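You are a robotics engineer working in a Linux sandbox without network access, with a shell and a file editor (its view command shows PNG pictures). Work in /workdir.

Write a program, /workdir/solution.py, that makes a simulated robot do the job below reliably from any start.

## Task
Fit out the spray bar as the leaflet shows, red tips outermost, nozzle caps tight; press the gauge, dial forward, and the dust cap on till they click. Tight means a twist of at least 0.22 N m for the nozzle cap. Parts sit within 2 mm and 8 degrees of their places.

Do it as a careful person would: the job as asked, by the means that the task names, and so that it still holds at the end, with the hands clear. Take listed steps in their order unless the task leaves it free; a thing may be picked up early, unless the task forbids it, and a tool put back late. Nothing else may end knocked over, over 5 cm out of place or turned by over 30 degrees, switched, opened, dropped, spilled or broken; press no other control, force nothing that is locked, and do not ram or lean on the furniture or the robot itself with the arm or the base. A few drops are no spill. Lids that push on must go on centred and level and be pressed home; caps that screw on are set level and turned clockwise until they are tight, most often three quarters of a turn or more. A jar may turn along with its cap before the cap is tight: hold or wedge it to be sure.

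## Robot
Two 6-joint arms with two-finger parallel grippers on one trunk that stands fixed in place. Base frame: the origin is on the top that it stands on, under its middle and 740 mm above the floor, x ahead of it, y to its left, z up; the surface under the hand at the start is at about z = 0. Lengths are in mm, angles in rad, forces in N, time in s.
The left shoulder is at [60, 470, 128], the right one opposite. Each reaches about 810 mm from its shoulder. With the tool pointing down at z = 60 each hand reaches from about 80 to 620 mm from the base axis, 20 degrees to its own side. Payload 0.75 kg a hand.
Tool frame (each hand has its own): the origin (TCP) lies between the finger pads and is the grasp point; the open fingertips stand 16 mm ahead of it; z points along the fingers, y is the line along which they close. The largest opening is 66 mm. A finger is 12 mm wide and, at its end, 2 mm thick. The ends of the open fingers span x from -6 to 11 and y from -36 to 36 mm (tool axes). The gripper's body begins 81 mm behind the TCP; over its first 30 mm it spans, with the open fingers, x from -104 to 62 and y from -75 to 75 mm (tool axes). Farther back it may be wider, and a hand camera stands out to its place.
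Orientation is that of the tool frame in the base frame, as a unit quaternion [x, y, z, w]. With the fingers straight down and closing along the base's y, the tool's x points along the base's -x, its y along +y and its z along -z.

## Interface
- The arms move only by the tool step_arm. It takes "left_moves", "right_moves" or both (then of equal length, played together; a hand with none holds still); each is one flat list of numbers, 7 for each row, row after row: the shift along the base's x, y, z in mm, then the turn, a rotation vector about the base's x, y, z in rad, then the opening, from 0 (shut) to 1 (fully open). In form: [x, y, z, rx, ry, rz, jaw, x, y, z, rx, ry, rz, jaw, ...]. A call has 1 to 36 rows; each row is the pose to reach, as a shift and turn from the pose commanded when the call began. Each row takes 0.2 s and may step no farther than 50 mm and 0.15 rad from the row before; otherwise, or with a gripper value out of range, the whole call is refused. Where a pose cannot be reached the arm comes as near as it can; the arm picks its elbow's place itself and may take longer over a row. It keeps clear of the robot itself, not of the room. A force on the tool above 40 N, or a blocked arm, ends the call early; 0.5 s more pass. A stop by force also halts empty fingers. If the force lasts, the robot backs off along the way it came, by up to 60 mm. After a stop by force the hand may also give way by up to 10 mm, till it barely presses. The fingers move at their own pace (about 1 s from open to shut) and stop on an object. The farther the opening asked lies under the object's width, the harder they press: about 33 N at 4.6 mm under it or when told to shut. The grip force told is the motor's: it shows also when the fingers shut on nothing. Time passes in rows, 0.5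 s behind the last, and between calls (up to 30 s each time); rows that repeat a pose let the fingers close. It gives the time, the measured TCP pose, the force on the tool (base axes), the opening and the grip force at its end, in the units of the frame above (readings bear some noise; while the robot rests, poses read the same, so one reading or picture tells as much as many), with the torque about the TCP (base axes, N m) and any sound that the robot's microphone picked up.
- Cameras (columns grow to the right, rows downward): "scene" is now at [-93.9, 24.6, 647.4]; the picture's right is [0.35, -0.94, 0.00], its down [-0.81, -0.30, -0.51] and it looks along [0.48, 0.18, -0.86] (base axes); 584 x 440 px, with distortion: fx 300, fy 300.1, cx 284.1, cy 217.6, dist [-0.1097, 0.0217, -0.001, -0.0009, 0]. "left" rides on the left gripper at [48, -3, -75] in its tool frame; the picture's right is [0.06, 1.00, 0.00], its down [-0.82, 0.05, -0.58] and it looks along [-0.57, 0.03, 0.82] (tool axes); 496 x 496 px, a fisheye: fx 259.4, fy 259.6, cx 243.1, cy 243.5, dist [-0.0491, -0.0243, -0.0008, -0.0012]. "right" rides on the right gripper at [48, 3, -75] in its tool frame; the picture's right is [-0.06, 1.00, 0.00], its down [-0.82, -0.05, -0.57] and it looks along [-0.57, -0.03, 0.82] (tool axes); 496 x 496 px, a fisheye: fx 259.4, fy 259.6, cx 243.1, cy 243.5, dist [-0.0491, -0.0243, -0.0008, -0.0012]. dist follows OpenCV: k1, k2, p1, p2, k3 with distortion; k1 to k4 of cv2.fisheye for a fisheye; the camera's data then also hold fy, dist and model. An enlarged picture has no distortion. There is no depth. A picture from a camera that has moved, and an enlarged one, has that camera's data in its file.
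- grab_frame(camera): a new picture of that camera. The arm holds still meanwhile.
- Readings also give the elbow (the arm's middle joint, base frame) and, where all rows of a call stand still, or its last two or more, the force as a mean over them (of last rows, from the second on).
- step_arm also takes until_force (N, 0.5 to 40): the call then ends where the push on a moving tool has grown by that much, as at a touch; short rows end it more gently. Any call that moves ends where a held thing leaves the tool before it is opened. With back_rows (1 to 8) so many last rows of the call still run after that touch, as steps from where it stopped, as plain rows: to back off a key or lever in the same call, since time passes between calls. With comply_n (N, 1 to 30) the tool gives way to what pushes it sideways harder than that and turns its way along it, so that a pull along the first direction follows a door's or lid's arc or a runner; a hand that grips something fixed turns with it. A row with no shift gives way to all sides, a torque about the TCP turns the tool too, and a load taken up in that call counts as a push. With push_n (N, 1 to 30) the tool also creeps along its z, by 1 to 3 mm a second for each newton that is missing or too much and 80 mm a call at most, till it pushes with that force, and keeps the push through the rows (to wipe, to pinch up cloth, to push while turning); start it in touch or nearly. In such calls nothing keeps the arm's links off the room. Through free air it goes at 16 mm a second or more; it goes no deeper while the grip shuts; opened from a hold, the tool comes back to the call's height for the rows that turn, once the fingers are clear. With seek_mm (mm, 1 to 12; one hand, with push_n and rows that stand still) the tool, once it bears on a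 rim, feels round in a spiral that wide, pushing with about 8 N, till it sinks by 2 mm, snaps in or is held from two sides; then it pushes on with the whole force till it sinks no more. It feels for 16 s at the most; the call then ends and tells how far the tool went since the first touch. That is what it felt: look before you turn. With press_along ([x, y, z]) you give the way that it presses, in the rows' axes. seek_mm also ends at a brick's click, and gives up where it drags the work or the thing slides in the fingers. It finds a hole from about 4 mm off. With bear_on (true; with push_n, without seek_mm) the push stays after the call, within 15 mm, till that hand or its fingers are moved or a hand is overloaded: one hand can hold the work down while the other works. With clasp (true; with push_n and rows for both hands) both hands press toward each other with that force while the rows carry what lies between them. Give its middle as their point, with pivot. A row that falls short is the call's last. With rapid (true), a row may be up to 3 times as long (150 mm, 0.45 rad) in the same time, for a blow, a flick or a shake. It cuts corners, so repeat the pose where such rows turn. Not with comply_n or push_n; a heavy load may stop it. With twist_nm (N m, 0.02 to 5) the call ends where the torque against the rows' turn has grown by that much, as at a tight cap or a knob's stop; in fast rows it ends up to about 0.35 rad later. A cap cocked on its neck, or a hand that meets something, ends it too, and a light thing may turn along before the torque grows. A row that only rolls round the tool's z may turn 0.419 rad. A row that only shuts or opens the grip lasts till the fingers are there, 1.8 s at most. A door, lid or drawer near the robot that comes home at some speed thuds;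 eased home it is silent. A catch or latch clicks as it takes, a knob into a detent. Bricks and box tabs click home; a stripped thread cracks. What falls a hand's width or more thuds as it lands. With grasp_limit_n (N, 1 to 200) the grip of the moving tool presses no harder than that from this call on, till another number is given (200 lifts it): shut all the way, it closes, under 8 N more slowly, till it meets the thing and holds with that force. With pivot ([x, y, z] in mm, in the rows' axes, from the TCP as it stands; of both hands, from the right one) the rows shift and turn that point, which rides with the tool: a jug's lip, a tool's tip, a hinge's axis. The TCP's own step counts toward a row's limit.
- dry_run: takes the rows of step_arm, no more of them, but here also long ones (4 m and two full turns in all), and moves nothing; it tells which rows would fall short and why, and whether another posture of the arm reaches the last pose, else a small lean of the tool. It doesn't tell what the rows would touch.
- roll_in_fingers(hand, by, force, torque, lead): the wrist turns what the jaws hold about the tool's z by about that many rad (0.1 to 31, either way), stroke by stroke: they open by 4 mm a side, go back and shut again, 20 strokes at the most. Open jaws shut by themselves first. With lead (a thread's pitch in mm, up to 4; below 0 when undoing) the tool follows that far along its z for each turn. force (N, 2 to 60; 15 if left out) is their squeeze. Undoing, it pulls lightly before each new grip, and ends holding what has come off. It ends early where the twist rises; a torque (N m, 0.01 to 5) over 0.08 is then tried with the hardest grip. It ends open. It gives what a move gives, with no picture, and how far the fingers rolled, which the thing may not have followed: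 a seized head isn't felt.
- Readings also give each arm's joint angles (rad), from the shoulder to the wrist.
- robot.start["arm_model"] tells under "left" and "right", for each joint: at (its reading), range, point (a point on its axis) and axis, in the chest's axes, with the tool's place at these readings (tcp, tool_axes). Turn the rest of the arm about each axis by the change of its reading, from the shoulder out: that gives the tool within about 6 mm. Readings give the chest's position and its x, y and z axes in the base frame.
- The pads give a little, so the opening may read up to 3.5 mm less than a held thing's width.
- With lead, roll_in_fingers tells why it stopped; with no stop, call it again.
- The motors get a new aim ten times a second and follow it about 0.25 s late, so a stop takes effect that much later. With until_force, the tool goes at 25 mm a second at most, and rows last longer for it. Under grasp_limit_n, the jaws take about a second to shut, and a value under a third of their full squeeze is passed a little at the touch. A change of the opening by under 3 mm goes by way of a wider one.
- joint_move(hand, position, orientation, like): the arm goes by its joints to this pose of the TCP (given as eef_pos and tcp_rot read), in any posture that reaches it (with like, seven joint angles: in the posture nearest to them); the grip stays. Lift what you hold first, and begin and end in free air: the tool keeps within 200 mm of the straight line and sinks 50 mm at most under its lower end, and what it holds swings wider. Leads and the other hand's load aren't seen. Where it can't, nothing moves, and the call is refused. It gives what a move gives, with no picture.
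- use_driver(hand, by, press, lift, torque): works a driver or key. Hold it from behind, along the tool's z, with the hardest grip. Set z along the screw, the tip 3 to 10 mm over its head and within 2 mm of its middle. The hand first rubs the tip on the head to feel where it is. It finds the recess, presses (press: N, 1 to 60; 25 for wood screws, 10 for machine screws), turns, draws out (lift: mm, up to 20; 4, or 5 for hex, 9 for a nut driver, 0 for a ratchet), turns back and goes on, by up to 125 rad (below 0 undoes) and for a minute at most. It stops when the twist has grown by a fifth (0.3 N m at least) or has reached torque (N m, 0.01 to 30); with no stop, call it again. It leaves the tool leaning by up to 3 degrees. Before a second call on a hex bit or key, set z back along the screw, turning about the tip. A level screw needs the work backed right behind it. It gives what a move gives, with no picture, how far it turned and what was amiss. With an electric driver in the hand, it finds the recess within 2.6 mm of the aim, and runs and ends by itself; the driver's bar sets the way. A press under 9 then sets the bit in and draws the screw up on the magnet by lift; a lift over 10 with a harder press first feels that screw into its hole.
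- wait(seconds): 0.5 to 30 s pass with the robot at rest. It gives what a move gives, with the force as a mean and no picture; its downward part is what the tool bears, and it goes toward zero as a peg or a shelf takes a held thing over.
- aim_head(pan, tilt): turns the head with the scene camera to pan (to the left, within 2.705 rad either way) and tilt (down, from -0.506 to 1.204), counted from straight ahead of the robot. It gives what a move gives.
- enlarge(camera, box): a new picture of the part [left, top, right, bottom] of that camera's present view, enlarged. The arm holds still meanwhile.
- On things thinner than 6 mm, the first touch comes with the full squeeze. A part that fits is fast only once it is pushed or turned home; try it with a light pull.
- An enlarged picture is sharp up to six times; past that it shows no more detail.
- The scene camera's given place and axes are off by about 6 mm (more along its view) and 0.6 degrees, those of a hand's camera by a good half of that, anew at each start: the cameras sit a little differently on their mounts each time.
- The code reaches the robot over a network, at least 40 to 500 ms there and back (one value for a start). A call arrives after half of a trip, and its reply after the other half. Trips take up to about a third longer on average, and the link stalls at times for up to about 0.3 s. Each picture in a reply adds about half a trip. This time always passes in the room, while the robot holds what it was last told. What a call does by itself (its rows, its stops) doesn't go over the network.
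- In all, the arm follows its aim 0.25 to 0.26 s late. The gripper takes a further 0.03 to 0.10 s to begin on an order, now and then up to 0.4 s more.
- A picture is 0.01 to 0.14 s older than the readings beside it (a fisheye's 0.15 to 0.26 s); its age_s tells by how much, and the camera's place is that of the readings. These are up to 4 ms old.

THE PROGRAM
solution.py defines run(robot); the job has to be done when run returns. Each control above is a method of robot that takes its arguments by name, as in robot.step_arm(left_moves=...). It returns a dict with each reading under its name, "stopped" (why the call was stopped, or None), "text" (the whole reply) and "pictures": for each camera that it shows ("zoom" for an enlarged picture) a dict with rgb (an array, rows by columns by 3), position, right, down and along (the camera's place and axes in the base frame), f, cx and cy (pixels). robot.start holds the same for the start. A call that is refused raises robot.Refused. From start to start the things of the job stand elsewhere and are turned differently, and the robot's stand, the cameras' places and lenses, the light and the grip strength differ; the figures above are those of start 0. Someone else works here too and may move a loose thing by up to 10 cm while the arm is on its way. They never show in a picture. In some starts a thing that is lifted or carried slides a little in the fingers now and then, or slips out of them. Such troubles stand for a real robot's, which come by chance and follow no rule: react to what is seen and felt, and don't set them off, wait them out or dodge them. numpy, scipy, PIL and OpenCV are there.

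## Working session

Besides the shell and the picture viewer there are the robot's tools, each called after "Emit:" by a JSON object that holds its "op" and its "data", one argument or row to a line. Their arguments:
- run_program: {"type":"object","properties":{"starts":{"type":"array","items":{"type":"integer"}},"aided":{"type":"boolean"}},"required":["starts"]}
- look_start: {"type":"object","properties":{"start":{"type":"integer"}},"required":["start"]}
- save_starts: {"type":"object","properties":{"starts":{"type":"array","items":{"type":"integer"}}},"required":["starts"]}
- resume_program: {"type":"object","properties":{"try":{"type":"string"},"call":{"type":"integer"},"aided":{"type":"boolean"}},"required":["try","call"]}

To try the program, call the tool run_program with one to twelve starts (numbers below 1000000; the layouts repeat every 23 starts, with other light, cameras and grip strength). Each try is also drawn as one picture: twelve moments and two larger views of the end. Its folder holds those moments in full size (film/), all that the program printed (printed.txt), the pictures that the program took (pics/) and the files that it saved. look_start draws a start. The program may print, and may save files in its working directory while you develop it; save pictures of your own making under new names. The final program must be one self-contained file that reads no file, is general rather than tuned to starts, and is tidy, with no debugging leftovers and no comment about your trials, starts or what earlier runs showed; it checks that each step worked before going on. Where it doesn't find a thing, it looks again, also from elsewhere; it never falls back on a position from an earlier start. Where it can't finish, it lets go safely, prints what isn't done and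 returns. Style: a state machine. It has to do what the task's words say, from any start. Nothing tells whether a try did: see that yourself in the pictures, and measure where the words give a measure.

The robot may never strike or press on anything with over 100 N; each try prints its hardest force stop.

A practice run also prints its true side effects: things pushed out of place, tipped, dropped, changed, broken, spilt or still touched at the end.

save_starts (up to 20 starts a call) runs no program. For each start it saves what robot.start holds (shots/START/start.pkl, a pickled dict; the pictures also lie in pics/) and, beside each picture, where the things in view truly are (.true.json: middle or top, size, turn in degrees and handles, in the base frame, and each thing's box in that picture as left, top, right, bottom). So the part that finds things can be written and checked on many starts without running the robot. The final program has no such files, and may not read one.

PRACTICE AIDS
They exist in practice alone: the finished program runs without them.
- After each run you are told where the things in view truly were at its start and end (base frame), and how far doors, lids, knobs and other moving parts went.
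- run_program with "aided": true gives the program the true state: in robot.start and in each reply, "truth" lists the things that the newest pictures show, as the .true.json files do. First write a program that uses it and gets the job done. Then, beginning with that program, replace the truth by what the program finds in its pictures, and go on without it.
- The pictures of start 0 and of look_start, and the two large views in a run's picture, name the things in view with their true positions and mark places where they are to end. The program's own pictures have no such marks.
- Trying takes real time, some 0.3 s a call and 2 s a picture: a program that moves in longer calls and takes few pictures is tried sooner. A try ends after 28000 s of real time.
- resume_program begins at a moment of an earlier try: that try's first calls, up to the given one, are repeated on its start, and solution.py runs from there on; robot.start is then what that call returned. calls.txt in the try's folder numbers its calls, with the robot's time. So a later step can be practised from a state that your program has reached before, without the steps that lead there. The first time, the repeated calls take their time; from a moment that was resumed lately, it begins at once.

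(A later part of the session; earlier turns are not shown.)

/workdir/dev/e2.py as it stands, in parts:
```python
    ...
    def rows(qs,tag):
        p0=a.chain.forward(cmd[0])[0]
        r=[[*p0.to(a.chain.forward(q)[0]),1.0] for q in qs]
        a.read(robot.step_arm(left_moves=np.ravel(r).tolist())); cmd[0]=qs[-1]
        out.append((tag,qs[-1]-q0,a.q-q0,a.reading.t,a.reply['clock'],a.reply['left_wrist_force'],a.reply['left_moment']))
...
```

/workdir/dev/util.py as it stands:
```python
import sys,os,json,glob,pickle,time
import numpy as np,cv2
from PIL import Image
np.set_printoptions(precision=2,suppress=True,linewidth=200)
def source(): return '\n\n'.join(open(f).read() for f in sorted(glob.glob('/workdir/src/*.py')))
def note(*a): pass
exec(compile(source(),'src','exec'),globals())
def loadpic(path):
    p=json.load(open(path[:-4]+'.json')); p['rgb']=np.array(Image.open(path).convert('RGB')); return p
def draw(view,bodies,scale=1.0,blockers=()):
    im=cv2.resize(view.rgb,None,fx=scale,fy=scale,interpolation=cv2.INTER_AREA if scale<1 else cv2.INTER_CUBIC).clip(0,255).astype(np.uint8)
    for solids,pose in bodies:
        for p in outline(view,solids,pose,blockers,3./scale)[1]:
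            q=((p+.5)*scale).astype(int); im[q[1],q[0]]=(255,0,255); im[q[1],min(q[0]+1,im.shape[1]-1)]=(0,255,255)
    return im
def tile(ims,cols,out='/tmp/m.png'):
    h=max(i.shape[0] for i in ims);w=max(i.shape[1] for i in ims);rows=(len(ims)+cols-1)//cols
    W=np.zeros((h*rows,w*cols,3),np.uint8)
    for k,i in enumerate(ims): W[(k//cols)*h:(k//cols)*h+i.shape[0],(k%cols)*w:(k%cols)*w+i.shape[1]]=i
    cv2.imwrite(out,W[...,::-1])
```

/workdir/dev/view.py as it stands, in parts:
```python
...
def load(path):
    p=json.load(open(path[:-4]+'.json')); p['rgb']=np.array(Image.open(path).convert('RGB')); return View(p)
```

Emit:
{"op": "run_program", "data": {
  "starts": [25,27,28,30,33,34,35,36,40,41,42],
  "aided": true
}}

```text
start 25: the program ran to its end; ended at 1073 s after 704 calls; force stops 0; side effects: none; picture: runs/027_start25/film.png
truly, at the start (base frame, mm): blue strainer middle [187.0, 381.0, 16.0], turned -118.0 degrees; blue strainer middle [163.0, 337.0, 16.0], turned -118.0 degrees; blue strainer middle [139.0, 293.0, 16.0], turned -118.0 degrees; blue strainer middle [115.0, 249.0, 16.0], turned -118.0 degrees; red cone tip middle [122.0, 166.0, 10.0], turned -98.0 degrees; yellow cone tip middle [216.0, -36.0, 10.0], turned -61.0 degrees; yellow cone tip middle [280.0, -90.0, 10.0], turned -68.0 degrees; red cone tip middle [173.0, 56.0, 10.0], turned -114.0 degrees; nozzle cap middle [106.0, -175.0, 9.0], turned -55.0 degrees; nozzle cap middle [134.0, -42.0, 9.0], turned -54.0 degrees; nozzle cap middle [451.0, -50.0, 9.0], turned -122.0 degrees; nozzle cap middle [384.0, -238.0, 9.0], turned -116.0 degrees; pressure gauge middle [286.0, 449.0, 38.0], turned -100.0 degrees; orange dust cap middle [216.0,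 509.0, 9.0], turned -124.0 degrees; leaflet middle [489.0, 373.0, 133.0], turned -102.0 degrees; strainer rack middle [151.0, 315.0, 7.0], turned -118.0 degrees
truly, at the end (base frame, mm): blue strainer middle [301.0, 114.0, 63.0], turned -80.0 degrees; blue strainer middle [300.0, 42.0, 63.0], turned -84.0 degrees; blue strainer middle [300.0, 186.0, 63.0], turned -61.0 degrees; red cone tip middle [300.0, 43.0, 83.0], turned -23.0 degrees; yellow cone tip middle [301.0, 186.0, 83.0], turned 15.0 degrees; yellow cone tip middle [300.0, 114.0, 83.0], turned -29.0 degrees; red cone tip middle [301.0, 258.0, 83.0], turned -40.0 degrees; nozzle cap middle [300.0, 186.0, 74.0], turned 10.0 degrees; nozzle cap middle [300.0, 258.0, 74.0], turned 6.0 degrees; nozzle cap middle [300.0, 42.0, 74.0], turned -60.0 degrees; nozzle cap middle [300.0, 114.0, 74.0], turned -2.0 degrees; pressure gauge middle [300.0, 326.0, 98.0], turned -90.0 degrees; orange dust cap middle [300.0, -26.0, 69.0], turned 71.0 degrees; leaflet middle [489.0, 373.0, 133.0], turned -102.0 degrees; strainer rack middle [150.0, 315.0, 7.0], turned -118.0 degrees
yellow tip: it is not where it seemed to be

start 27: the program ran to its end; ended at 1006 s after 691 calls; force stops 0; side effects: none; picture: runs/027_start27/film.png
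truly, at the start (base frame, mm): blue strainer middle [48.0, 268.0, 16.0], turned -70.0 degrees; blue strainer middle [65.0, 221.0, 16.0], turned -70.0 degrees; blue strainer middle [82.0, 174.0, 16.0], turned -70.0 degrees; blue strainer middle [99.0, 127.0, 16.0], turned -70.0 degrees; red cone tip middle [224.0, 126.0, 10.0], turned -81.0 degrees; yellow cone tip middle [129.0, 10.0, 10.0], turned -127.0 degrees; yellow cone tip middle [278.0, -85.0, 10.0], turned -96.0 degrees; red cone tip middle [111.0, 64.0, 10.0], turned -65.0 degrees; nozzle cap middle [74.0, -33.0, 9.0], turned -88.0 degrees; nozzle cap middle [271.0, -8.0, 9.0], turned -103.0 degrees; nozzle cap middle [405.0, -108.0, 9.0], turned -105.0 degrees; nozzle cap middle [262.0, -248.0, 9.0], turned -77.0 degrees; pressure gauge middle [305.0, 414.0, 38.0], turned -87.0 degrees; orange dust cap middle [162.0, 342.0, 9.0], turned -111.0 degrees; leaflet middle [524.0, 476.0, 133.0], turned -108.0 degrees; strainer rack middle [74.0, 197.0, 7.0], turned -70.0 degrees
truly, at the end (base frame, mm): red cone tip middle [301.0, 42.0, 83.0], turned -37.0 degrees; yellow cone tip middle [300.0, 186.0, 83.0], turned -48.0 degrees; yellow cone tip middle [300.0, 114.0, 83.0], turned -10.0 degrees; red cone tip middle [301.0, 258.0, 83.0], turned 11.0 degrees; nozzle cap middle [300.0, 114.0, 74.0], turned -94.0 degrees; nozzle cap middle [300.0, 42.0, 74.0], turned 9.0 degrees; nozzle cap middle [300.0, 258.0, 74.0], turned -4.0 degrees; nozzle cap middle [300.0, 186.0, 74.0], turned 35.0 degrees; pressure gauge middle [300.0, 326.0, 98.0], turned -90.0 degrees; orange dust cap middle [300.0, -26.0, 69.0], turned 180.0 degrees; leaflet middle [524.0, 476.0, 133.0], turned -108.0 degrees; strainer rack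 middle [74.0, 199.0, 7.0], turned -70.0 degrees

start 28: the program ran to its end; ended at 1279 s after 696 calls; force stops 0; side effects: none; picture: runs/027_start28/film.png
truly, at the start (base frame, mm): blue strainer middle [235.0, 408.0, 16.0], turned -118.0 degrees; blue strainer middle [212.0, 364.0, 16.0], turned -118.0 degrees; blue strainer middle [189.0, 320.0, 16.0], turned -118.0 degrees; blue strainer middle [165.0, 276.0, 16.0], turned -118.0 degrees; red cone tip middle [261.0, 14.0, 10.0], turned -127.0 degrees; yellow cone tip middle [110.0, -10.0, 10.0], turned -62.0 degrees; yellow cone tip middle [182.0, -81.0, 10.0], turned -114.0 degrees; red cone tip middle [132.0, 112.0, 10.0], turned -78.0 degrees; nozzle cap middle [132.0, -69.0, 9.0], turned -75.0 degrees; nozzle cap middle [218.0, -144.0, 9.0], turned -105.0 degrees; nozzle cap middle [393.0, -67.0, 9.0], turned -90.0 degrees; nozzle cap middle [282.0, -153.0, 9.0], turned -86.0 degrees; pressure gauge middle [303.0, 416.0, 38.0], turned -116.0 degrees; orange dust cap middle [314.0, 529.0, 9.0], turned -115.0 degrees; leaflet middle [505.0, 347.0, 133.0], turned -106.0 degrees; strainer rack middle [200.0, 342.0, 7.0], turned -118.0 degrees
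truly, at the end (base frame, mm): blue strainer middle [300.0, 186.0, 63.0], turned -109.0 degrees; blue strainer middle [300.0, 115.0, 63.0], turned -80.0 degrees; blue strainer middle [300.0, 42.0, 63.0], turned -76.0 degrees; blue strainer middle [301.0, 258.0, 63.0], turned -53.0 degrees; red cone tip middle [300.0, 43.0, 83.0], turned 50.0 degrees; yellow cone tip middle [300.0, 187.0, 83.0], turned -46.0 degrees; yellow cone tip middle [300.0, 114.0, 83.0], turned 19.0 degrees; red cone tip middle [299.0, 258.0, 83.0], turned -4.0 degrees; nozzle cap middle [300.0, 258.0, 74.0], turned -18.0 degrees; nozzle cap middle [300.0, 114.0, 74.0], turned -19.0 degrees; nozzle cap middle [300.0, 186.0, 74.0], turned 12.0 degrees; nozzle cap middle [300.0, 42.0, 74.0], turned -16.0 degrees; pressure gauge middle [300.0, 326.0, 98.0], turned -90.0 degrees; orange dust cap middle [300.0, -26.0, 69.0], turned 50.0 degrees; strainer rack middle [200.0, 342.0, 7.0], turned -118.0 degrees; leaflet middle [505.0, 347.0, 133.0], turned -106.0 degrees

start 30: the program ran to its end; ended at 1271 s after 677 calls; force stops 1, the hardest at 40 N; side effects: none; picture: runs/027_start30/film.png
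truly, at the start (base frame, mm): blue strainer middle [55.0, 310.0, 16.0], turned -74.0 degrees; blue strainer middle [68.0, 262.0, 16.0], turned -74.0 degrees; blue strainer middle [82.0, 214.0, 16.0], turned -74.0 degrees; blue strainer middle [96.0, 166.0, 16.0], turned -74.0 degrees; red cone tip middle [209.0, 139.0, 10.0], turned -93.0 degrees; yellow cone tip middle [135.0, -5.0, 10.0], turned -89.0 degrees; yellow cone tip middle [248.0, 25.0, 10.0], turned -59.0 degrees; red cone tip middle [198.0, 48.0, 10.0], turned -110.0 degrees; nozzle cap middle [265.0, -57.0, 9.0], turned -98.0 degrees; nozzle cap middle [215.0, -153.0, 9.0], turned -75.0 degrees; nozzle cap middle [344.0, -165.0, 9.0], turned -86.0 degrees; nozzle cap middle [260.0, -241.0, 9.0], turned -82.0 degrees; pressure gauge middle [254.0, 377.0, 38.0], turned -87.0 degrees; orange dust cap middle [221.0, 488.0, 9.0], turned -75.0 degrees; leaflet middle [446.0, 411.0, 133.0], turned -89.0 degrees; strainer rack middle [75.0, 238.0, 7.0], turned -74.0 degrees
truly, at the end (base frame, mm): red cone tip middle [300.0, 42.0, 83.0], turned -34.0 degrees; yellow cone tip middle [300.0, 186.0, 83.0], turned -15.0 degrees; yellow cone tip middle [300.0, 114.0, 83.0], turned 121.0 degrees; red cone tip middle [299.0, 258.0, 83.0], turned -50.0 degrees; nozzle cap middle [300.0, 42.0, 74.0], turned -11.0 degrees; nozzle cap middle [300.0, 114.0, 74.0], turned -22.0 degrees; nozzle cap middle [300.0, 258.0, 74.0], turned 16.0 degrees; nozzle cap middle [300.0, 186.0, 74.0], turned 1.0 degrees; pressure gauge middle [300.0, 326.0, 98.0], turned -90.0 degrees; orange dust cap middle [300.0, -26.0, 69.0], turned 137.0 degrees; leaflet middle [446.0, 411.0, 133.0], turned -89.0 degrees; strainer rack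 middle [76.0, 238.0, 7.0], turned -74.0 degrees
nozzle cap: the left arm: stopped in row 9 (left hand): the force on the tool passed its limit at 40 N (the readings are from after the stop); the commanded pose is now the measured one

start 33: the program ran to its end; ended at 1075 s after 733 calls; force stops 0; side effects: none; picture: runs/027_start33/film.png
truly, at the start (base frame, mm): blue strainer middle [175.0, 259.0, 16.0], turned -109.0 degrees; blue strainer middle [158.0, 212.0, 16.0], turned -109.0 degrees; blue strainer middle [142.0, 165.0, 16.0], turned -109.0 degrees; blue strainer middle [125.0, 118.0, 16.0], turned -109.0 degrees; red cone tip middle [251.0, 152.0, 10.0], turned -76.0 degrees; yellow cone tip middle [101.0, 11.0, 10.0], turned -111.0 degrees; yellow cone tip middle [305.0, -157.0, 10.0], turned -88.0 degrees; red cone tip middle [177.0, -16.0, 10.0], turned -52.0 degrees; nozzle cap middle [194.0, -183.0, 9.0], turned -64.0 degrees; nozzle cap middle [258.0, -121.0, 9.0], turned -63.0 degrees; nozzle cap middle [435.0, -167.0, 9.0], turned -122.0 degrees; nozzle cap middle [302.0, -222.0, 9.0], turned -83.0 degrees; pressure gauge middle [268.0, 474.0, 38.0], turned -105.0 degrees; orange dust cap middle [322.0, 456.0, 9.0], turned -63.0 degrees; leaflet middle [519.0, 373.0, 133.0], turned -101.0 degrees; strainer rack middle [150.0, 188.0, 7.0], turned -109.0 degrees
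truly, at the end (base frame, mm): blue strainer middle [300.0, 257.0, 63.0], turned -49.0 degrees; blue strainer middle [300.0, 41.0, 63.0], turned -29.0 degrees; blue strainer middle [300.0, 186.0, 63.0], turned -28.0 degrees; red cone tip middle [300.0, 43.0, 83.0], turned 104.0 degrees; yellow cone tip middle [300.0, 186.0, 83.0], turned -107.0 degrees; yellow cone tip middle [300.0, 115.0, 83.0], turned 4.0 degrees; red cone tip middle [300.0, 259.0, 83.0], turned 23.0 degrees; nozzle cap middle [300.0, 114.0, 74.0], turned 7.0 degrees; nozzle cap middle [300.0, 258.0, 74.0], turned 25.0 degrees; nozzle cap middle [300.0, 42.0, 74.0], turned -34.0 degrees; nozzle cap middle [300.0, 186.0, 74.0], turned 5.0 degrees; pressure gauge middle [300.0, 326.0, 98.0], turned -90.0 degrees; orange dust cap middle [300.0, -26.0, 69.0], turned 136.0 degrees; leaflet middle [519.0, 373.0, 133.0], turned -101.0 degrees; strainer rack middle [150.0, 191.0, 7.0], turned -109.0 degrees
yellow tip: it is not where it seemed to be

start 34: the program ran to its end; ended at 1405 s after 783 calls; force stops 0; side effects: none; picture: runs/027_start34/film.png
truly, at the start (base frame, mm): blue strainer middle [184.0, 281.0, 16.0], turned -63.0 degrees; blue strainer middle [207.0, 237.0, 16.0], turned -63.0 degrees; blue strainer middle [230.0, 192.0, 16.0], turned -63.0 degrees; blue strainer middle [252.0, 148.0, 16.0], turned -63.0 degrees; red cone tip middle [123.0, 114.0, 10.0], turned -53.0 degrees; yellow cone tip middle [210.0, -33.0, 10.0], turned -96.0 degrees; yellow cone tip middle [172.0, -75.0, 10.0], turned -78.0 degrees; red cone tip middle [251.0, -4.0, 10.0], turned -58.0 degrees; nozzle cap middle [76.0, -154.0, 9.0], turned -68.0 degrees; nozzle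 cap middle [360.0, -74.0, 9.0], turned -100.0 degrees; nozzle cap middle [296.0, -97.0, 9.0], turned -111.0 degrees; nozzle cap middle [295.0, -256.0, 9.0], turned -96.0 degrees; pressure gauge middle [365.0, 374.0, 38.0], turned -63.0 degrees; orange dust cap middle [226.0, 462.0, 9.0], turned -53.0 degrees; leaflet middle [623.0, 395.0, 133.0], turned -85.0 degrees; strainer rack middle [218.0, 214.0, 7.0], turned -63.0 degrees
truly, at the end (base frame, mm): blue strainer middle [300.0, 186.0, 63.0], turned -2.0 degrees; blue strainer middle [300.0, 258.0, 63.0], turned 0.0 degrees; blue strainer middle [299.0, 114.0, 63.0], turned -8.0 degrees; blue strainer middle [300.0, 42.0, 63.0], turned -60.0 degrees; red cone tip middle [300.0, 258.0, 83.0], turned 20.0 degrees; yellow cone tip middle [300.0, 114.0, 83.0], turned -10.0 degrees; yellow cone tip middle [300.0, 187.0, 83.0], turned -3.0 degrees; red cone tip middle [299.0, 43.0, 83.0], turned 121.0 degrees; nozzle cap middle [300.0, 258.0, 74.0], turned -29.0 degrees; nozzle cap middle [300.0, 114.0, 74.0], turned 24.0 degrees; nozzle cap middle [300.0, 42.0, 74.0], turned -70.0 degrees; nozzle cap middle [300.0, 186.0, 74.0], turned -15.0 degrees; pressure gauge middle [300.0, 326.0, 98.0], turned -90.0 degrees; orange dust cap middle [300.0, -26.0, 69.0], turned 157.0 degrees; strainer rack middle [218.0, 214.0, 7.0], turned -63.0 degrees; leaflet middle [623.0, 395.0, 133.0], turned -85.0 degrees
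yellow tip: it is not where it seemed to be
gauge: it is not seen in the fingers
gauge: it is not where it seemed to be

start 35: the program ran to its end; ended at 988 s after 679 calls; force stops 0; side effects: none; picture: runs/027_start35/film.png
truly, at the start (base frame, mm): blue strainer middle [146.0, 280.0, 16.0], turned -92.0 degrees; blue strainer middle [144.0, 230.0, 16.0], turned -92.0 degrees; blue strainer middle [143.0, 180.0, 16.0], turned -92.0 degrees; blue strainer middle [141.0, 130.0, 16.0], turned -92.0 degrees; red cone tip middle [253.0, 160.0, 10.0], turned -90.0 degrees; yellow cone tip middle [133.0, -50.0, 10.0], turned -112.0 degrees; yellow cone tip middle [107.0, 38.0, 10.0], turned -67.0 degrees; red cone tip middle [248.0, 10.0, 10.0], turned -118.0 degrees; nozzle cap middle [87.0, -154.0, 9.0], turned -83.0 degrees; nozzle cap middle [347.0, -6.0, 9.0], turned -65.0 degrees; nozzle cap middle [418.0, -123.0, 9.0], turned -66.0 degrees; nozzle cap middle [352.0, -96.0, 9.0], turned -69.0 degrees; pressure gauge middle [294.0, 425.0, 38.0], turned -92.0 degrees; orange dust cap middle [135.0, 346.0, 9.0], turned -65.0 degrees; leaflet middle [495.0, 330.0, 133.0], turned -105.0 degrees; strainer rack middle [143.0, 205.0, 7.0], turned -92.0 degrees
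truly, at the end (base frame, mm): blue strainer middle [300.0, 115.0, 63.0], turned -28.0 degrees; blue strainer middle [300.0, 42.0, 63.0], turned -12.0 degrees; blue strainer middle [299.0, 186.0, 63.0], turned -10.0 degrees; blue strainer middle [299.0, 258.0, 63.0], turned -6.0 degrees; red cone tip middle [300.0, 43.0, 83.0], turned -90.0 degrees; yellow cone tip middle [299.0, 186.0, 83.0], turned -37.0 degrees; yellow cone tip middle [300.0, 114.0, 83.0], turned 8.0 degrees; red cone tip middle [300.0, 258.0, 83.0], turned 61.0 degrees; nozzle cap middle [300.0, 186.0, 74.0], turned -25.0 degrees; nozzle cap middle [300.0, 42.0, 74.0], turned -88.0 degrees; nozzle cap middle [300.0, 258.0, 74.0], turned 38.0 degrees; nozzle cap middle [300.0, 114.0, 74.0], turned 59.0 degrees; pressure gauge middle [300.0, 326.0, 98.0], turned -89.0 degrees; orange dust cap middle [300.0, -26.0, 69.0], turned -142.0 degrees; leaflet middle [495.0, 330.0, 133.0], turned -105.0 degrees; strainer rack middle [144.0, 204.0, 7.0], turned -92.0 degrees
nozzle cap: the hand's camera does not find the bar

start 36: the program ran to its end; ended at 1036 s after 665 calls; force stops 0; side effects: none; picture: runs/027_start36/film.png
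truly, at the start (base frame, mm): blue strainer middle [55.0, 252.0, 16.0], turned -81.0 degrees; blue strainer middle [63.0, 202.0, 16.0], turned -81.0 degrees; blue strainer middle [71.0, 153.0, 16.0], turned -81.0 degrees; blue strainer middle [79.0, 104.0, 16.0], turned -81.0 degrees; red cone tip middle [195.0, 176.0, 10.0], turned -89.0 degrees; yellow cone tip middle [227.0, 15.0, 10.0], turned -68.0 degrees; yellow cone tip middle [114.0, 2.0, 10.0], turned -58.0 degrees; red cone tip middle [157.0, 31.0, 10.0], turned -69.0 degrees; nozzle cap middle [99.0, -132.0, 9.0], turned -119.0 degrees; nozzle cap middle [386.0, -100.0, 9.0], turned -75.0 degrees; nozzle cap middle [285.0, -142.0, 9.0], turned -120.0 degrees; nozzle cap middle [199.0, -179.0, 9.0], turned -106.0 degrees; pressure gauge middle [357.0, 330.0, 38.0], turned -55.0 degrees; orange dust cap middle [94.0, 346.0, 9.0], turned -95.0 degrees; leaflet middle [606.0, 388.0, 133.0], turned -95.0 degrees
truly, at the end (base frame, mm): red cone tip middle [300.0, 258.0, 83.0], turned -29.0 degrees; yellow cone tip middle [300.0, 186.0, 83.0], turned 37.0 degrees; yellow cone tip middle [300.0, 114.0, 83.0], turned 32.0 degrees; red cone tip middle [300.0, 43.0, 83.0], turned 5.0 degrees; nozzle cap middle [300.0, 42.0, 74.0], turned -64.0 degrees; nozzle cap middle [300.0, 258.0, 74.0], turned 9.0 degrees; nozzle cap middle [300.0, 114.0, 74.0], turned -36.0 degrees; nozzle cap middle [300.0, 186.0, 74.0], turned -35.0 degrees; pressure gauge middle [300.0, 326.0, 98.0], turned -90.0 degrees; orange dust cap middle [300.0, -26.0, 69.0], turned -171.0 degrees; leaflet middle [606.0, 388.0, 133.0], turned -95.0 degrees; strainer rack middle [68.0, 177.0, 7.0], turned -81.0 degrees

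start 40: the program ran to its end; ended at 1213 s after 668 calls; force stops 0; side effects: none; picture: runs/027_start40/film.png
truly, at the start (base frame, mm): blue strainer middle [214.0, 331.0, 16.0], turned -121.0 degrees; blue strainer middle [188.0, 289.0, 16.0], turned -121.0 degrees; blue strainer middle [162.0, 246.0, 16.0], turned -121.0 degrees; blue strainer middle [136.0, 203.0, 16.0], turned -121.0 degrees; red cone tip middle [169.0, 90.0, 10.0], turned -63.0 degrees; yellow cone tip middle [235.0, 45.0, 10.0], turned -63.0 degrees; yellow cone tip middle [120.0, -53.0, 10.0], turned -57.0 degrees; red cone tip middle [205.0, -2.0, 10.0], turned -102.0 degrees; nozzle cap middle [86.0, -152.0, 9.0], turned -104.0 degrees; nozzle cap middle [241.0, -67.0, 9.0], turned -56.0 degrees; nozzle cap middle [316.0, -156.0, 9.0], turned -112.0 degrees; nozzle cap middle [181.0, -175.0, 9.0], turned -107.0 degrees; pressure gauge middle [291.0, 428.0, 38.0], turned -72.0 degrees; orange dust cap middle [197.0, 458.0, 9.0], turned -86.0 degrees; leaflet middle [496.0, 469.0, 133.0], turned -77.0 degrees; strainer rack middle [175.0, 267.0, 7.0], turned -121.0 degrees
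truly, at the end (base frame, mm): blue strainer middle [299.0, 186.0, 63.0], turned -80.0 degrees; blue strainer middle [300.0, 42.0, 63.0], turned -60.0 degrees; blue strainer middle [300.0, 114.0, 63.0], turned -58.0 degrees; blue strainer middle [300.0, 258.0, 63.0], turned -48.0 degrees; red cone tip middle [299.0, 258.0, 83.0], turned 13.0 degrees; yellow cone tip middle [301.0, 114.0, 83.0], turned -78.0 degrees; red cone tip middle [300.0, 43.0, 83.0], turned -27.0 degrees; nozzle cap middle [300.0, 114.0, 74.0], turned -52.0 degrees; nozzle cap middle [300.0, 42.0, 74.0], turned 90.0 degrees; nozzle cap middle [300.0, 258.0, 74.0], turned -22.0 degrees; nozzle cap middle [300.0, 186.0, 74.0], turned -52.0 degrees; pressure gauge middle [300.0, 326.0, 98.0], turned -90.0 degrees; orange dust cap middle [300.0, -26.0, 69.0], turned 127.0 degrees; leaflet middle [496.0, 469.0, 133.0], turned -77.0 degrees; strainer rack middle [174.0, 268.0, 7.0], turned -121.0 degrees

start 41: the program ran to its end; ended at 1209 s after 782 calls; force stops 0; side effects: none; picture: runs/027_start41/film.png
truly, at the start (base frame, mm): blue strainer middle [131.0, 289.0, 16.0], turned -63.0 degrees; blue strainer middle [153.0, 244.0, 16.0], turned -63.0 degrees; blue strainer middle [175.0, 199.0, 16.0], turned -63.0 degrees; blue strainer middle [198.0, 155.0, 16.0], turned -63.0 degrees; red cone tip middle [218.0, 78.0, 10.0], turned -64.0 degrees; yellow cone tip middle [125.0, 85.0, 10.0], turned -79.0 degrees; yellow cone tip middle [200.0, -58.0, 10.0], turned -113.0 degrees; red cone tip middle [272.0, 30.0, 10.0], turned -93.0 degrees; nozzle cap middle [99.0, -171.0, 9.0], turned -121.0 degrees; nozzle cap middle [250.0, -43.0, 9.0], turned -110.0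 degrees; nozzle cap middle [397.0, -179.0, 9.0], turned -121.0 degrees; nozzle cap middle [281.0, -198.0, 9.0], turned -68.0 degrees; pressure gauge middle [314.0, 441.0, 38.0], turned -111.0 degrees; orange dust cap middle [255.0, 478.0, 9.0], turned -128.0 degrees; leaflet middle [569.0, 446.0, 133.0], turned -82.0 degrees; strainer rack middle [164.0, 222.0, 7.0], turned -63.0 degrees
truly, at the end (base frame, mm): red cone tip middle [300.0, 258.0, 83.0], turned -49.0 degrees; yellow cone tip middle [300.0, 113.0, 83.0], turned -5.0 degrees; yellow cone tip middle [299.0, 187.0, 83.0], turned 8.0 degrees; red cone tip middle [300.0, 42.0, 83.0], turned -93.0 degrees; nozzle cap middle [300.0, 114.0, 74.0], turned -83.0 degrees; nozzle cap middle [300.0, 258.0, 74.0], turned -127.0 degrees; nozzle cap middle [300.0, 186.0, 74.0], turned -24.0 degrees; nozzle cap middle [300.0, 42.0, 74.0], turned 1.0 degrees; pressure gauge middle [300.0, 326.0, 98.0], turned -91.0 degrees; orange dust cap middle [300.0, -26.0, 69.0], turned 80.0 degrees; leaflet middle [569.0, 446.0, 133.0], turned -82.0 degrees; strainer rack middle [164.0, 222.0, 7.0], turned -63.0 degrees
red tip: it is not where it seemed to be
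red tip: the hand does not get to it

start 42: the program ran to its end; ended at 1001 s after 684 calls; force stops 0; side effects: none; picture: runs/027_start42/film.png
truly, at the start (base frame, mm): blue strainer middle [144.0, 265.0, 16.0], turned -67.0 degrees; blue strainer middle [164.0, 219.0, 16.0], turned -67.0 degrees; blue strainer middle [183.0, 173.0, 16.0], turned -67.0 degrees; blue strainer middle [202.0, 127.0, 16.0], turned -67.0 degrees; red cone tip middle [263.0, -36.0, 10.0], turned -100.0 degrees; yellow cone tip middle [133.0, 33.0, 10.0], turned -125.0 degrees; yellow cone tip middle [97.0, -11.0, 10.0], turned -90.0 degrees; red cone tip middle [216.0, 0.0, 10.0], turned -64.0 degrees; nozzle cap middle [257.0, -85.0, 9.0], turned -107.0 degrees; nozzle cap middle [377.0, -47.0, 9.0], turned -73.0 degrees; nozzle cap middle [329.0, -145.0, 9.0], turned -87.0 degrees; nozzle cap middle [240.0, -228.0, 9.0], turned -60.0 degrees; pressure gauge middle [388.0, 362.0, 38.0], turned -124.0 degrees; orange dust cap middle [144.0, 342.0, 9.0], turned -74.0 degrees; strainer rack middle [173.0, 196.0, 7.0], turned -67.0 degrees; leaflet middle [530.0, 419.0, 133.0], turned -89.0 degrees
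truly, at the end (base frame, mm): blue strainer middle [300.0, 258.0, 63.0], turned -10.0 degrees; blue strainer middle [300.0, 186.0, 63.0], turned 5.0 degrees; blue strainer middle [300.0, 114.0, 63.0], turned -9.0 degrees; blue strainer middle [300.0, 42.0, 63.0], turned -8.0 degrees; red cone tip middle [301.0, 42.0, 83.0], turned 79.0 degrees; yellow cone tip middle [300.0, 186.0, 83.0], turned -48.0 degrees; yellow cone tip middle [301.0, 114.0, 83.0], turned -75.0 degrees; red cone tip middle [300.0, 258.0, 83.0], turned -5.0 degrees; nozzle cap middle [300.0, 42.0, 74.0], turned 7.0 degrees; nozzle cap middle [300.0, 114.0, 74.0], turned 13.0 degrees; nozzle cap middle [300.0, 258.0, 74.0], turned 14.0 degrees; nozzle cap middle [300.0, 186.0, 74.0], turned 11.0 degrees; pressure gauge middle [300.0, 326.0, 98.0], turned -89.0 degrees; orange dust cap middle [300.0, -26.0, 69.0], turned -163.0 degrees; leaflet middle [530.0, 419.0, 133.0], turned -89.0 degrees; strainer rack middle [173.0, 198.0, 7.0], turned -67.0 degrees
nozzle cap: it is not where it seemed to be
```

```bash
cd /workdir; cp -r src /tmp/src_027; grep -B16 -A12 "STOPPED.*force on the tool" runs/027_start30/dev.txt | cut -c1-150
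```

```text
534  1000 grasp miss [-0.13 -0.97  1.7  -0.   -0.   -0.  ]
535  1001 opening 32.90
536  1003 STATE offer nozzle cap
538  1007 held [-1.1   0.14 18.57] [ 0.02 -0.39  0.4 ] 0.96 152
538  1007 bar [ 0.06 -0.02 -0.01] [0.16 0.1  0.03] 0.67 246
538  1007 offset [  0.34  -2.36 129.64] [ 0.1  -1.43 52.42]
538  1007 STATE insert nozzle cap
544  1015 held [-1.15  0.14 18.7 ] [-0.09  0.28  0.22] 0.93 123
544  1015 bar [ 0.05 -0.23 -0.02] [0.14 0.08 0.17] 0.66 195
544  1015 offset [-0.5  -0.26 83.88] [ 0.02  0.53 52.74]
546  1018 held [-1.39  0.21 18.78] [-0.31  0.09  0.  ] 0.75 91
546  1018 bar [ 0.13 -0.21  0.3 ] [ 0.06 -0.02  0.02] 0.65 182
546  1018 offset [ 0.22  0.11 69.16] [-0.14  0.1  52.6 ]
546  1018 STATE screw nozzle cap
547  1025 stroke 3.39 0.08 32.60 [ 1.1  -0.41 74.33]
547  1025 STATE screw nozzle cap
549  1029 STOPPED stopped in row 9 (left hand): the force on the tool passed its limit at 40 N (the readings are from after the stop); the commanded p
549  1029 TROUBLE the left arm: stopped in row 9 (left hand): the force on the tool passed its limit at 40 N (the readings are from after the stop); t
549  1029 STATE recover nozzle cap
553  1035 STATE check nozzle cap
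555  1038 bar [ 0.27  0.12 -0.23] [0.05 0.07 0.13] 0.67 213
555  1038 check [0.29 0.07 3.45] [0.43 4.54] 0.85 105
555  1038 STATE screw nozzle cap
558  1042 bar [-0.64  0.37  0.64] [-0.18  0.03 -0.31] 0.70 199
566  1055 opening 33.80
567  1065 stroke 8.15 0.05 34.00 [ 1.07 -0.49 73.78]
567  1065 STATE screw nozzle cap
570  1069 bar [0.15 0.35 0.26] [-0.01  0.15 -0.35] 0.74 189
574  1076 opening 32.20
```

```bash
cd /workdir && grep -B8 -A8 "TROUBLE the hand's camera" runs/027_start35/dev.txt | cut -c1-150; echo; grep -B9 -A14 "TROUBLE the hand does not get" runs/027_start41/dev.txt | cut -c1-150;  echo; grep -B8 -A30 "TROUBLE it is not seen in" runs/027_start34/dev.txt | grep -v " bar \| leaflet" | cut -c1-150
```

```text
297   376 opening 32.50
298   388 stroke 7.86 0.08 32.70 [ 0.71 -0.07 72.06]
298   388 STATE screw nozzle cap
301   392 bar [ 0.63  0.24 -0.06] [-0.33 -0.52  3.8 ] 0.76 248
304   395 opening 33.80
305   405 stroke 12.60 0.01 34.00 [ 0.89 -0.23 68.51]
305   405 STATE screw nozzle cap
308   409 bar [-5.06  0.01 -1.21] [ 0.58 -0.06  1.8 ] 0.24 78
308   409 TROUBLE the hand's camera does not find the bar
308   409 STATE recover nozzle cap
312   414 STATE check nozzle cap
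314   416 bar [ 0.    0.27 -0.03] [-0.07 -0.02 -0.56] 0.67 195
314   416 check [0.1  0.09 1.67] [0.51 6.15] 0.95 113
314   416 STATE screw nozzle cap
317   419 bar [-0.32 -0.15  0.31] [ 0.04 -0.38  0.64] 0.77 264
321   424 opening 33.80
322   435 stroke 17.37 0.12 33.10 [ 1.09 -0.17 72.61]

253   344 STATE survey red tip
254   344 leaflet [470.33 447.34   0.43] 0.13 0.91
254   344 STATE choose red tip
255   344 STATE inspect red tip
255   344 plan right [257.3   44.57   0.  ] -21.18 -0.26 180.00
258   353 part [262.26  43.8    1.  ] [ 4.96 -0.76  1.  ] [ 0.42 -0.43] 0.97 36
259   353 replan right -25.99 -0.26 180.00
259   353 STATE grasp red tip
261   356 part [261.54  43.86   1.02] [-0.72  0.06  0.02] [ 0.28 -1.15] 0.96 74
269   366 TROUBLE the hand does not get to it
269   366 STATE recover red tip
273   370 STATE withdraw red tip
275   378 STATE survey red tip
276   378 leaflet [469.93 447.45   0.62] 0.13 0.92
276   378 STATE choose red tip
276   378 STATE search red tip
277   378 leaflet [469.91 447.43   0.63] 0.13 0.92
277   378 leads []
277   378 STATE choose red tip
277   378 STATE search red tip
296   399 leads []
296   399 STATE choose red tip
296   399 STATE search red tip
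315   419 leads []

680  1222 held [22.56  0.19 51.06] [-0.06  4.32 -0.38] 0.65 36
680  1222 offset [ 2.45 -2.08 75.83] [-0.73  2.57  0.01]
680  1222 RETRY
684  1227 held [23.55  0.24 50.72] [0.01 1.28 0.02] 0.64 35
684  1227 offset [-0.67  0.44 82.37] [ 0.22  1.02 -0.34]
686  1229 held [23.84  0.2  49.48] [-0.03  1.76 -0.17] 0.48 28
686  1229 TROUBLE it is not seen in the fingers
686  1229 STATE recover gauge
688  1233 STATE ferry gauge
689  1233 ferry to [130. 130.   0.] 285.00 (np.float64(0.48), np.float64(0.6971121149376758))
691  1238 held [28.86  0.31 45.42] [0.77 9.81 0.72] 0.69 148
694  1244 set down at [131.   127.46   0.81] 1.17 0.65
697  1250 STATE withdraw gauge
698  1254 STATE survey gauge
699  1254 STATE choose gauge
700  1254 STATE inspect gauge
700  1254 plan left [148.14 141.16   0.  ] 20.69 0.26 -0.00
702  1259 part [138.88 134.1    0.02] [-9.27 -7.06  0.02] [  0.13 -80.03] 0.96 22
702  1259 TROUBLE it is not where it seemed to be
702  1259 STATE recover gauge
706  1270 STATE withdraw gauge
707  1273 STATE survey gauge
708  1273 STATE choose gauge
709  1273 STATE inspect gauge
709  1273 plan left [147.95 141.03   0.  ] -6.00 0.26 -75.00
711  1279 part [140.01 134.08  -0.07] [-7.95 -6.95 -0.07] [  0.31 -78.8 ] 0.87 79
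712  1279 replan left 1.96 0.26 -78.80
712  1279 STATE grasp gauge
715  1290 part [139.79 133.81  -0.21] [-0.22 -0.27 -0.14] [  0.43 -78.78] 0.89 102
717  1294 grasp miss [-1.02 -0.06  1.19  0.    0.   -0.  ]
718  1296 opening 49.20
719  1298 STATE offer gauge
721  1302 held [14.77 -0.61 56.22] [ 0.12 -0.16 -0.62] 1.00 49
721  1302 offset [ -0.91  -1.45 118.88] [ 0.91 -0.39  0.22]
```

```bash
cd /workdir && python3 - <<'P'
import pickle
L=pickle.load(open('/workdir/runs/027_start30/log.pkl','rb'))
for i in range(544,554):
    n,kw,r=L[i]
    if n=='step_arm': print(i,len(kw['left_moves'])//7,r['left_eef_pos'],r['left_wrist_force'],r['left_moment'],r['left_opening'],r['left_joint angles'],r.get('heard',''))
    else: print(i,n,[(t['centre'],t.get('yaw',t.get('turn'))) for t in r.get('truth',[]) if 'nozzle' in t['name']])
P
sed -n '/^315 /,/STATE offer red tip/p' runs/027_start41/dev.txt | grep -v leaflet | cut -c1-130; sed -n '/STATE survey gauge/,/RETRY/p' runs/027_start34/dev.txt | grep -v "leaflet\| bar " | head -24 | cut -c1-130
```

```text
544 enlarge [([299.0, 42.0, 93.0], 8.0), ([300.0, 114.0, 74.0], -22.0), ([300.0, 258.0, 74.0], 16.0), ([300.0, 186.0, 74.0], 1.0)]
545 5 [300.9, 49.2, 94.4] [5.3, -9.5, 14.0] [0.33, 0.07, -0.03] 32.9 [1.021, 0.508, 0.0, 1.29, 0.075, 1.372, 1.0] 
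546 enlarge [([300.0, 42.0, 78.0], 7.0), ([300.0, 114.0, 74.0], -22.0), ([300.0, 258.0, 74.0], 16.0), ([300.0, 186.0, 74.0], 1.0)]
547 25 [303.3, 48.5, 93.0] [-3.5, 5.4, 2.5] [-0.03, -0.05, 0.08] 32.6 [1.016, 0.553, 0.0, 1.22, 0.075, 1.449, -2.386] 
548 1 [303.0, 50.2, 90.6] [0.8, -0.4, 3.9] [-0.33, -0.11, 0.08] 51.5 [1.016, 0.559, 0.0, 1.22, 0.072, 1.454, -2.391] 
549 12 [307.5, 46.2, 73.7] [2.7, -4.8, 0.7] [0.16, 0.17, -0.06] 51.5 [1.009, 0.557, 0.0, 1.278, 0.086, 1.349, 0.407] 
550 2 [307.6, 46.2, 73.7] [1.8, -3.8, 1.2] [0.16, 0.15, -0.06] 51.5 [1.009, 0.557, 0.0, 1.278, 0.086, 1.349, 0.41] 
551 2 [307.6, 46.2, 73.8] [-5.0, 7.7, -4.7] [-0.36, -0.22, -0.05] 51.3 [1.009, 0.557, 0.0, 1.278, 0.086, 1.349, 0.414] 
552 1 [307.4, 46.6, 74.0] [-5.1, 6.7, -2.3] [-0.25, -0.18, -0.02] 51.5 [1.009, 0.557, 0.0, 1.278, 0.086, 1.353, 0.415] 
553 4 [308.7, 48.0, 96.8] [0.3, 0.0, -8.3] [-0.33, -0.13, -0.01] 51.5 [1.007, 0.541, 0.0, 1.227, 0.079, 1.424, 0.422] 
315   419 leads []
315   419 STATE choose red tip
316   419 STATE inspect red tip
316   419 plan left [257.31  44.3    0.  ] -42.97 0.26 -0.00
318   425 part [262.71  44.28  -0.57] [ 5.39 -0.03 -0.57] [0.4 3.7] 1.00 51
319   425 replan left -49.93 0.26 -0.00
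319   425 STATE grasp red tip
321   428 part [262.78  44.06   0.13] [ 0.07 -0.21  0.7 ] [0.12 4.32] 0.99 113
327   435 grasp miss [ 0.28 -0.49  1.79 -0.   -0.   -0.  ]
328   437 opening 11.90
329   439 STATE ferry red tip
330   439 ferry to [180.  40.   0.] 285.00 (np.float64(0.26), np.float64(0.21395652205096913))
332   443 held [ 6.    0.06 25.21] [-0.08 -0.16  0.49] 1.00 63
335   448 set down at [179.84  38.91  -0.08] 0.51 -0.12
338   452 STATE withdraw red tip
339   456 STATE survey red tip
340   456 STATE choose red tip
341   456 STATE inspect red tip
341   456 plan left [175.35  40.66   0.  ] 22.00 0.00 -75.00
343   462 part [178.79  39.96  -0.79] [ 3.45 -0.71 -0.79] [  0.21 -10.69] 1.00 52
344   462 replan left 21.99 0.00 -75.00
344   462 STATE grasp red tip
346   465 part [178.99  39.75  -0.03] [ 0.19 -0.21  0.76] [ 0.25 -9.63] 0.98 114
352   473 grasp miss [ 0.18 -0.69 -0.1  -0.01 -0.   -0.  ]
353   475 opening 11.90
354   476 STATE offer red tip
655  1183 STATE survey gauge
656  1183 STATE choose gauge
657  1183 STATE inspect gauge
657  1183 plan left [353.44 364.5    0.  ] 21.65 0.26 -0.00
659  1188 part [355.97 367.08   0.47] [2.53 2.58 0.47] [ 0.36 26.8 ] 0.90 78
660  1188 replan left 21.20 0.26 26.80
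660  1188 STATE grasp gauge
663  1198 part [356.25 367.06   0.01] [ 0.28 -0.03 -0.46] [ 0.34 26.83] 0.97 111
665  1201 grasp miss [ 0.43 -0.2   0.14  0.   -0.    0.  ]
666  1204 opening 49.20
667  1206 STATE offer gauge
669  1208 held [14.58  0.2  58.56] [-0.62 -0.46 -0.28] 0.89 41
669  1208 offset [  1.01  -0.38 115.42] [ 0.28 -0.33 -0.02]
669  1208 STATE insert gauge
671  1211 held [14.85  0.47 58.76] [-0.16  0.4   0.45] 0.89 41
671  1211 offset [-0.65  0.66 83.57] [ 0.28  0.48 -0.41]
673  1213 held [18.65  0.4  54.65] [-0.09  5.89 -0.37] 0.79 41
673  1213 offset [ 0.42 -4.33 74.85] [-1.23  4.7  -0.06]
673  1213 RETRY
698  1254 STATE survey gauge
699  1254 STATE choose gauge
700  1254 STATE inspect gauge
700  1254 plan left [148.14 141.16   0.  ] 20.69 0.26 -0.00
702  1259 part [138.88 134.1    0.02] [-9.27 -7.06  0.02] [  0.13 -80.03] 0.96 22
```

```bash
cd /workdir && C=3 S=0.85 python3 dev/fv.py 027_start35 294 301 308 027_start30 546 555 027_start41 261 2>&1 | tail -3
```

```text
    def pic(s,c): return list(s.L[c][2]['pictures'].values())[0] if s.L[c][0]=='enlarge' else s.L[c][2]['pictures'][s.L[c][1]['camera']]
                                                                                                                    ~~~~~~~~~^^^^^^^^^^
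KeyError: 'camera'
```

View /tmp/m.png

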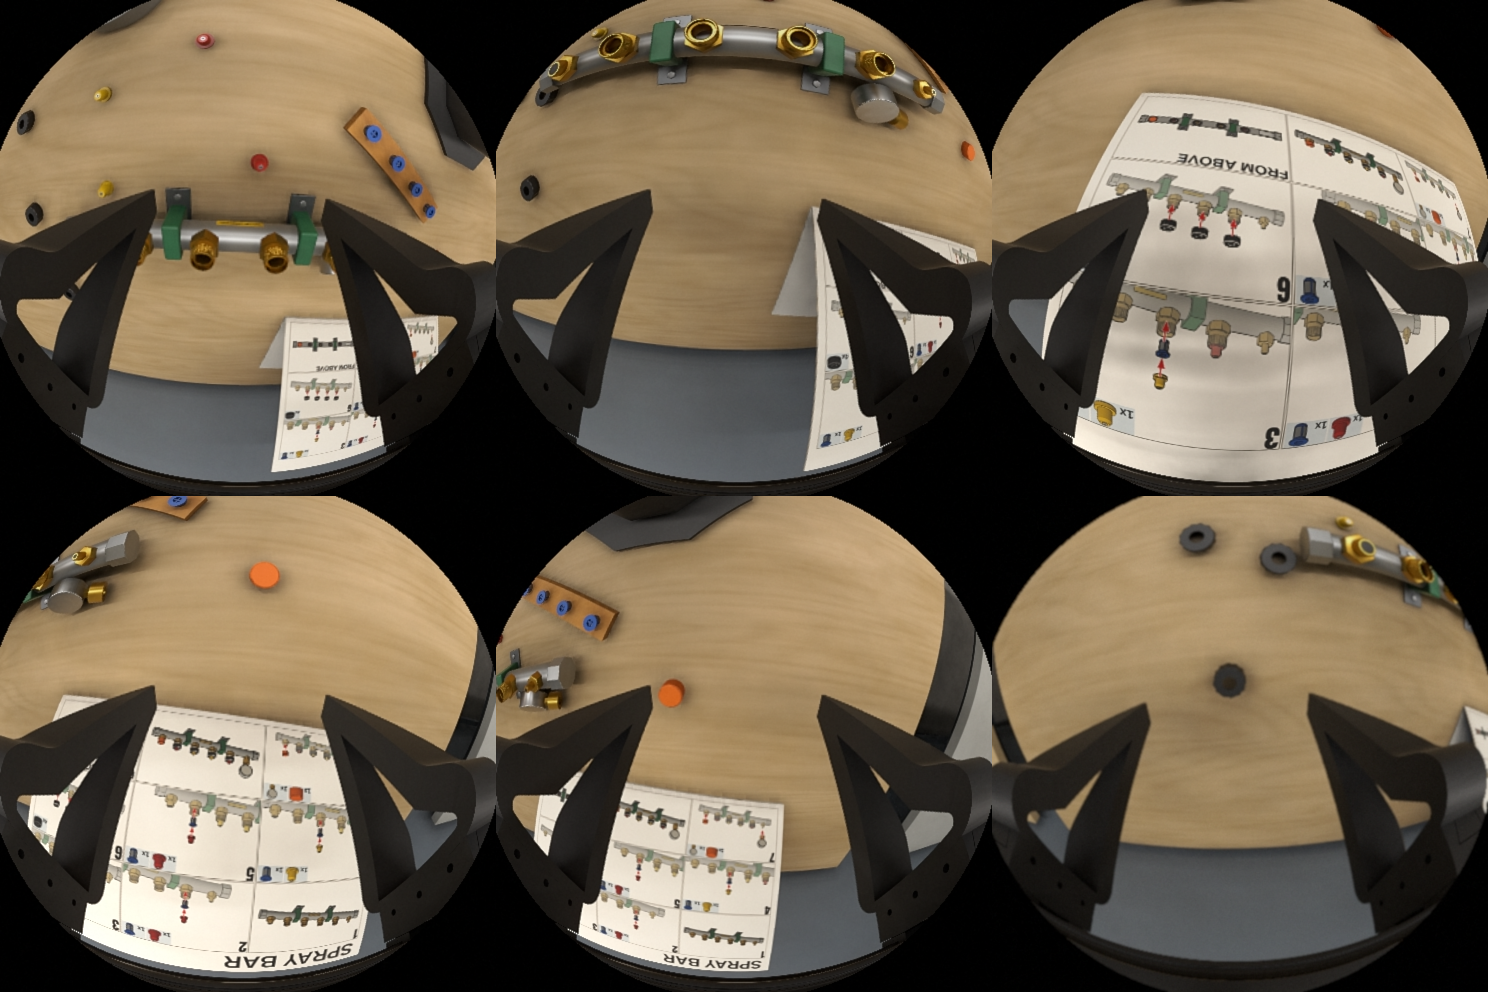

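```bash
cd /workdir && cat > dev/an42.py <<'P'
# rolls: angle between the roll axis and the tracked commanded z, and what the other joints did
import pickle,sys,numpy as np
from scipy.spatial.transform import Rotation as R
np.set_printoptions(precision=3,suppress=True,linewidth=200)
out=[]
for d in sys.argv[1:]:
    L=pickle.load(open(d+'/log.pkl','rb'))
    cmd={h:R.from_quat(L[0][2][h+'_tcp_rot']) for h in('left','right')}; prev=L[0][2]
    for i,(n,kw,r) in enumerate(L):
        if n!='step_arm' or not isinstance(r,dict): continue
        h='left' if 'left_moves' in kw else 'right'; rows=np.reshape(kw[h+'_moves'],(-1,7)); last=rows[-1]
        if np.abs(rows[:,:3]).max()==0 and np.linalg.norm(last[3:6])>2 and not r['stopped']:
            ax=last[3:6]/np.linalg.norm(last[3:6]); z=cmd[h].as_matrix()[:,2]
            off=np.linalg.norm(np.cross(ax,z)); pred=np.linalg.norm(np.cross(z,R.from_rotvec(last[3:6]).apply(z)))
            z0,z1=(R.from_quat(x[h+'_tcp_rot']).as_matrix()[:,2] for x in(prev,r))
            out.append((off,pred,np.linalg.norm(np.cross(z0,z1)),r[h+'_eef_pos'][2]-prev[h+'_eef_pos'][2],np.hypot(*(np.array(r[h+'_eef_pos'])-prev[h+'_eef_pos'])[:2]),last[6]>0,r[h+'_eef_pos'][1]))
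        cmd[h]=R.from_quat(r[h+'_tcp_rot']) if r['stopped'] else R.from_rotvec(last[3:6])*cmd[h]
        prev=r
o=np.array(out); print(len(o),'corr pred/seen tilt',np.corrcoef(o[:,1],o[:,2])[0,1])
for op in(0,1):
    s=o[o[:,5]==op]; print('open' if op else 'shut'); print(np.percentile(s[:,:5],[0,5,50,95,100],axis=0))
P
python3 dev/an42.py runs/027_start*; C=3 S=0.85 python3 dev/fv.py 027_start35 301 308 314 2>&1 | tail -3; python3 - <<'P'
import pickle
L=pickle.load(open('/workdir/runs/027_start35/log.pkl','rb'))
for i in range(298,312):
    n,kw,r=L[i]
    if n=='step_arm': print(i,len(kw['left_moves'])//7,r['clock'],r['left_eef_pos'],r['left_wrist_force'],r['left_opening'],r['left_joint angles'])
    else: print(i,n,r['pictures']['zoom'].get('age_s'))
P
```

```text
351 corr pred/seen tilt 0.5818366536724703
shut
[[ 0.003  0.006  0.02  -2.1    0.141]
 [ 0.006  0.012  0.025 -1.625  0.409]
 [ 0.032  0.043  0.039 -0.65   1.14 ]
 [ 0.042  0.057  0.054  0.     2.885]
 [ 0.051  0.069  0.066  0.5    3.905]]
open
[[  0.003   0.005   0.006 -19.9     0.   ]
 [  0.007   0.009   0.013 -11.83    0.311]
 [  0.032   0.044   0.03   -5.8     1.265]
 [  0.043   0.059   0.047  -1.47    4.673]
 [  0.052   0.071   0.056  -0.1     7.44 ]]
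298 35 387.5 [299.6, 264.2, 85.6] [13.0, -8.7, 1.0] 32.7 [0.686, 0.024, 0.0, 2.039, 0.042, 1.157, -2.363]
299 1 388.7 [299.0, 264.1, 85.7] [7.2, -6.0, -2.5] 51.7 [0.686, 0.024, 0.0, 2.039, 0.045, 1.157, -2.37]
300 12 391.6 [297.9, 264.6, 83.7] [10.4, -8.7, -0.5] 51.7 [0.67, 0.017, 0.0, 2.054, 0.075, 1.14, 2.358]
301 enlarge 0.224
302 2 392.8 [301.4, 263.6, 83.5] [6.7, -5.0, 1.5] 51.7 [0.667, 0.017, 0.0, 2.056, 0.075, 1.122, 2.367]
303 2 393.8 [301.7, 263.4, 83.4] [7.2, -3.6, 1.4] 51.7 [0.667, 0.017, 0.0, 2.056, 0.075, 1.119, 2.375]
304 1 395.0 [300.2, 263.0, 82.7] [4.3, -5.5, 0.3] 33.8 [0.668, 0.017, 0.0, 2.059, 0.077, 1.117, 2.375]
305 35 405.4 [300.9, 263.8, 82.3] [5.8, -3.5, 1.3] 34.0 [0.679, 0.037, 0.0, 2.037, 0.049, 1.152, -2.367]
306 1 406.3 [301.6, 263.6, 80.9] [6.9, -5.2, -0.9] 52.1 [0.679, 0.037, 0.0, 2.04, 0.049, 1.14, -2.37]
307 12 409.3 [302.1, 263.3, 80.5] [8.1, -5.3, -2.9] 52.1 [0.665, 0.028, 0.0, 2.054, 0.075, 1.119, 2.361]
308 enlarge 0.253
309 2 410.5 [302.5, 262.9, 80.7] [5.0, -3.3, 0.0] 52.1 [0.665, 0.028, 0.0, 2.054, 0.075, 1.115, 2.368]
310 2 411.5 [302.8, 262.7, 80.7] [4.6, -3.3, 0.8] 52.1 [0.665, 0.028, 0.0, 2.054, 0.075, 1.114, 2.374]
311 1 412.2 [302.7, 262.8, 80.6] [4.5, -4.3, 1.8] 52.1 [0.665, 0.028, 0.0, 2.054, 0.075, 1.114, 2.374]
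```

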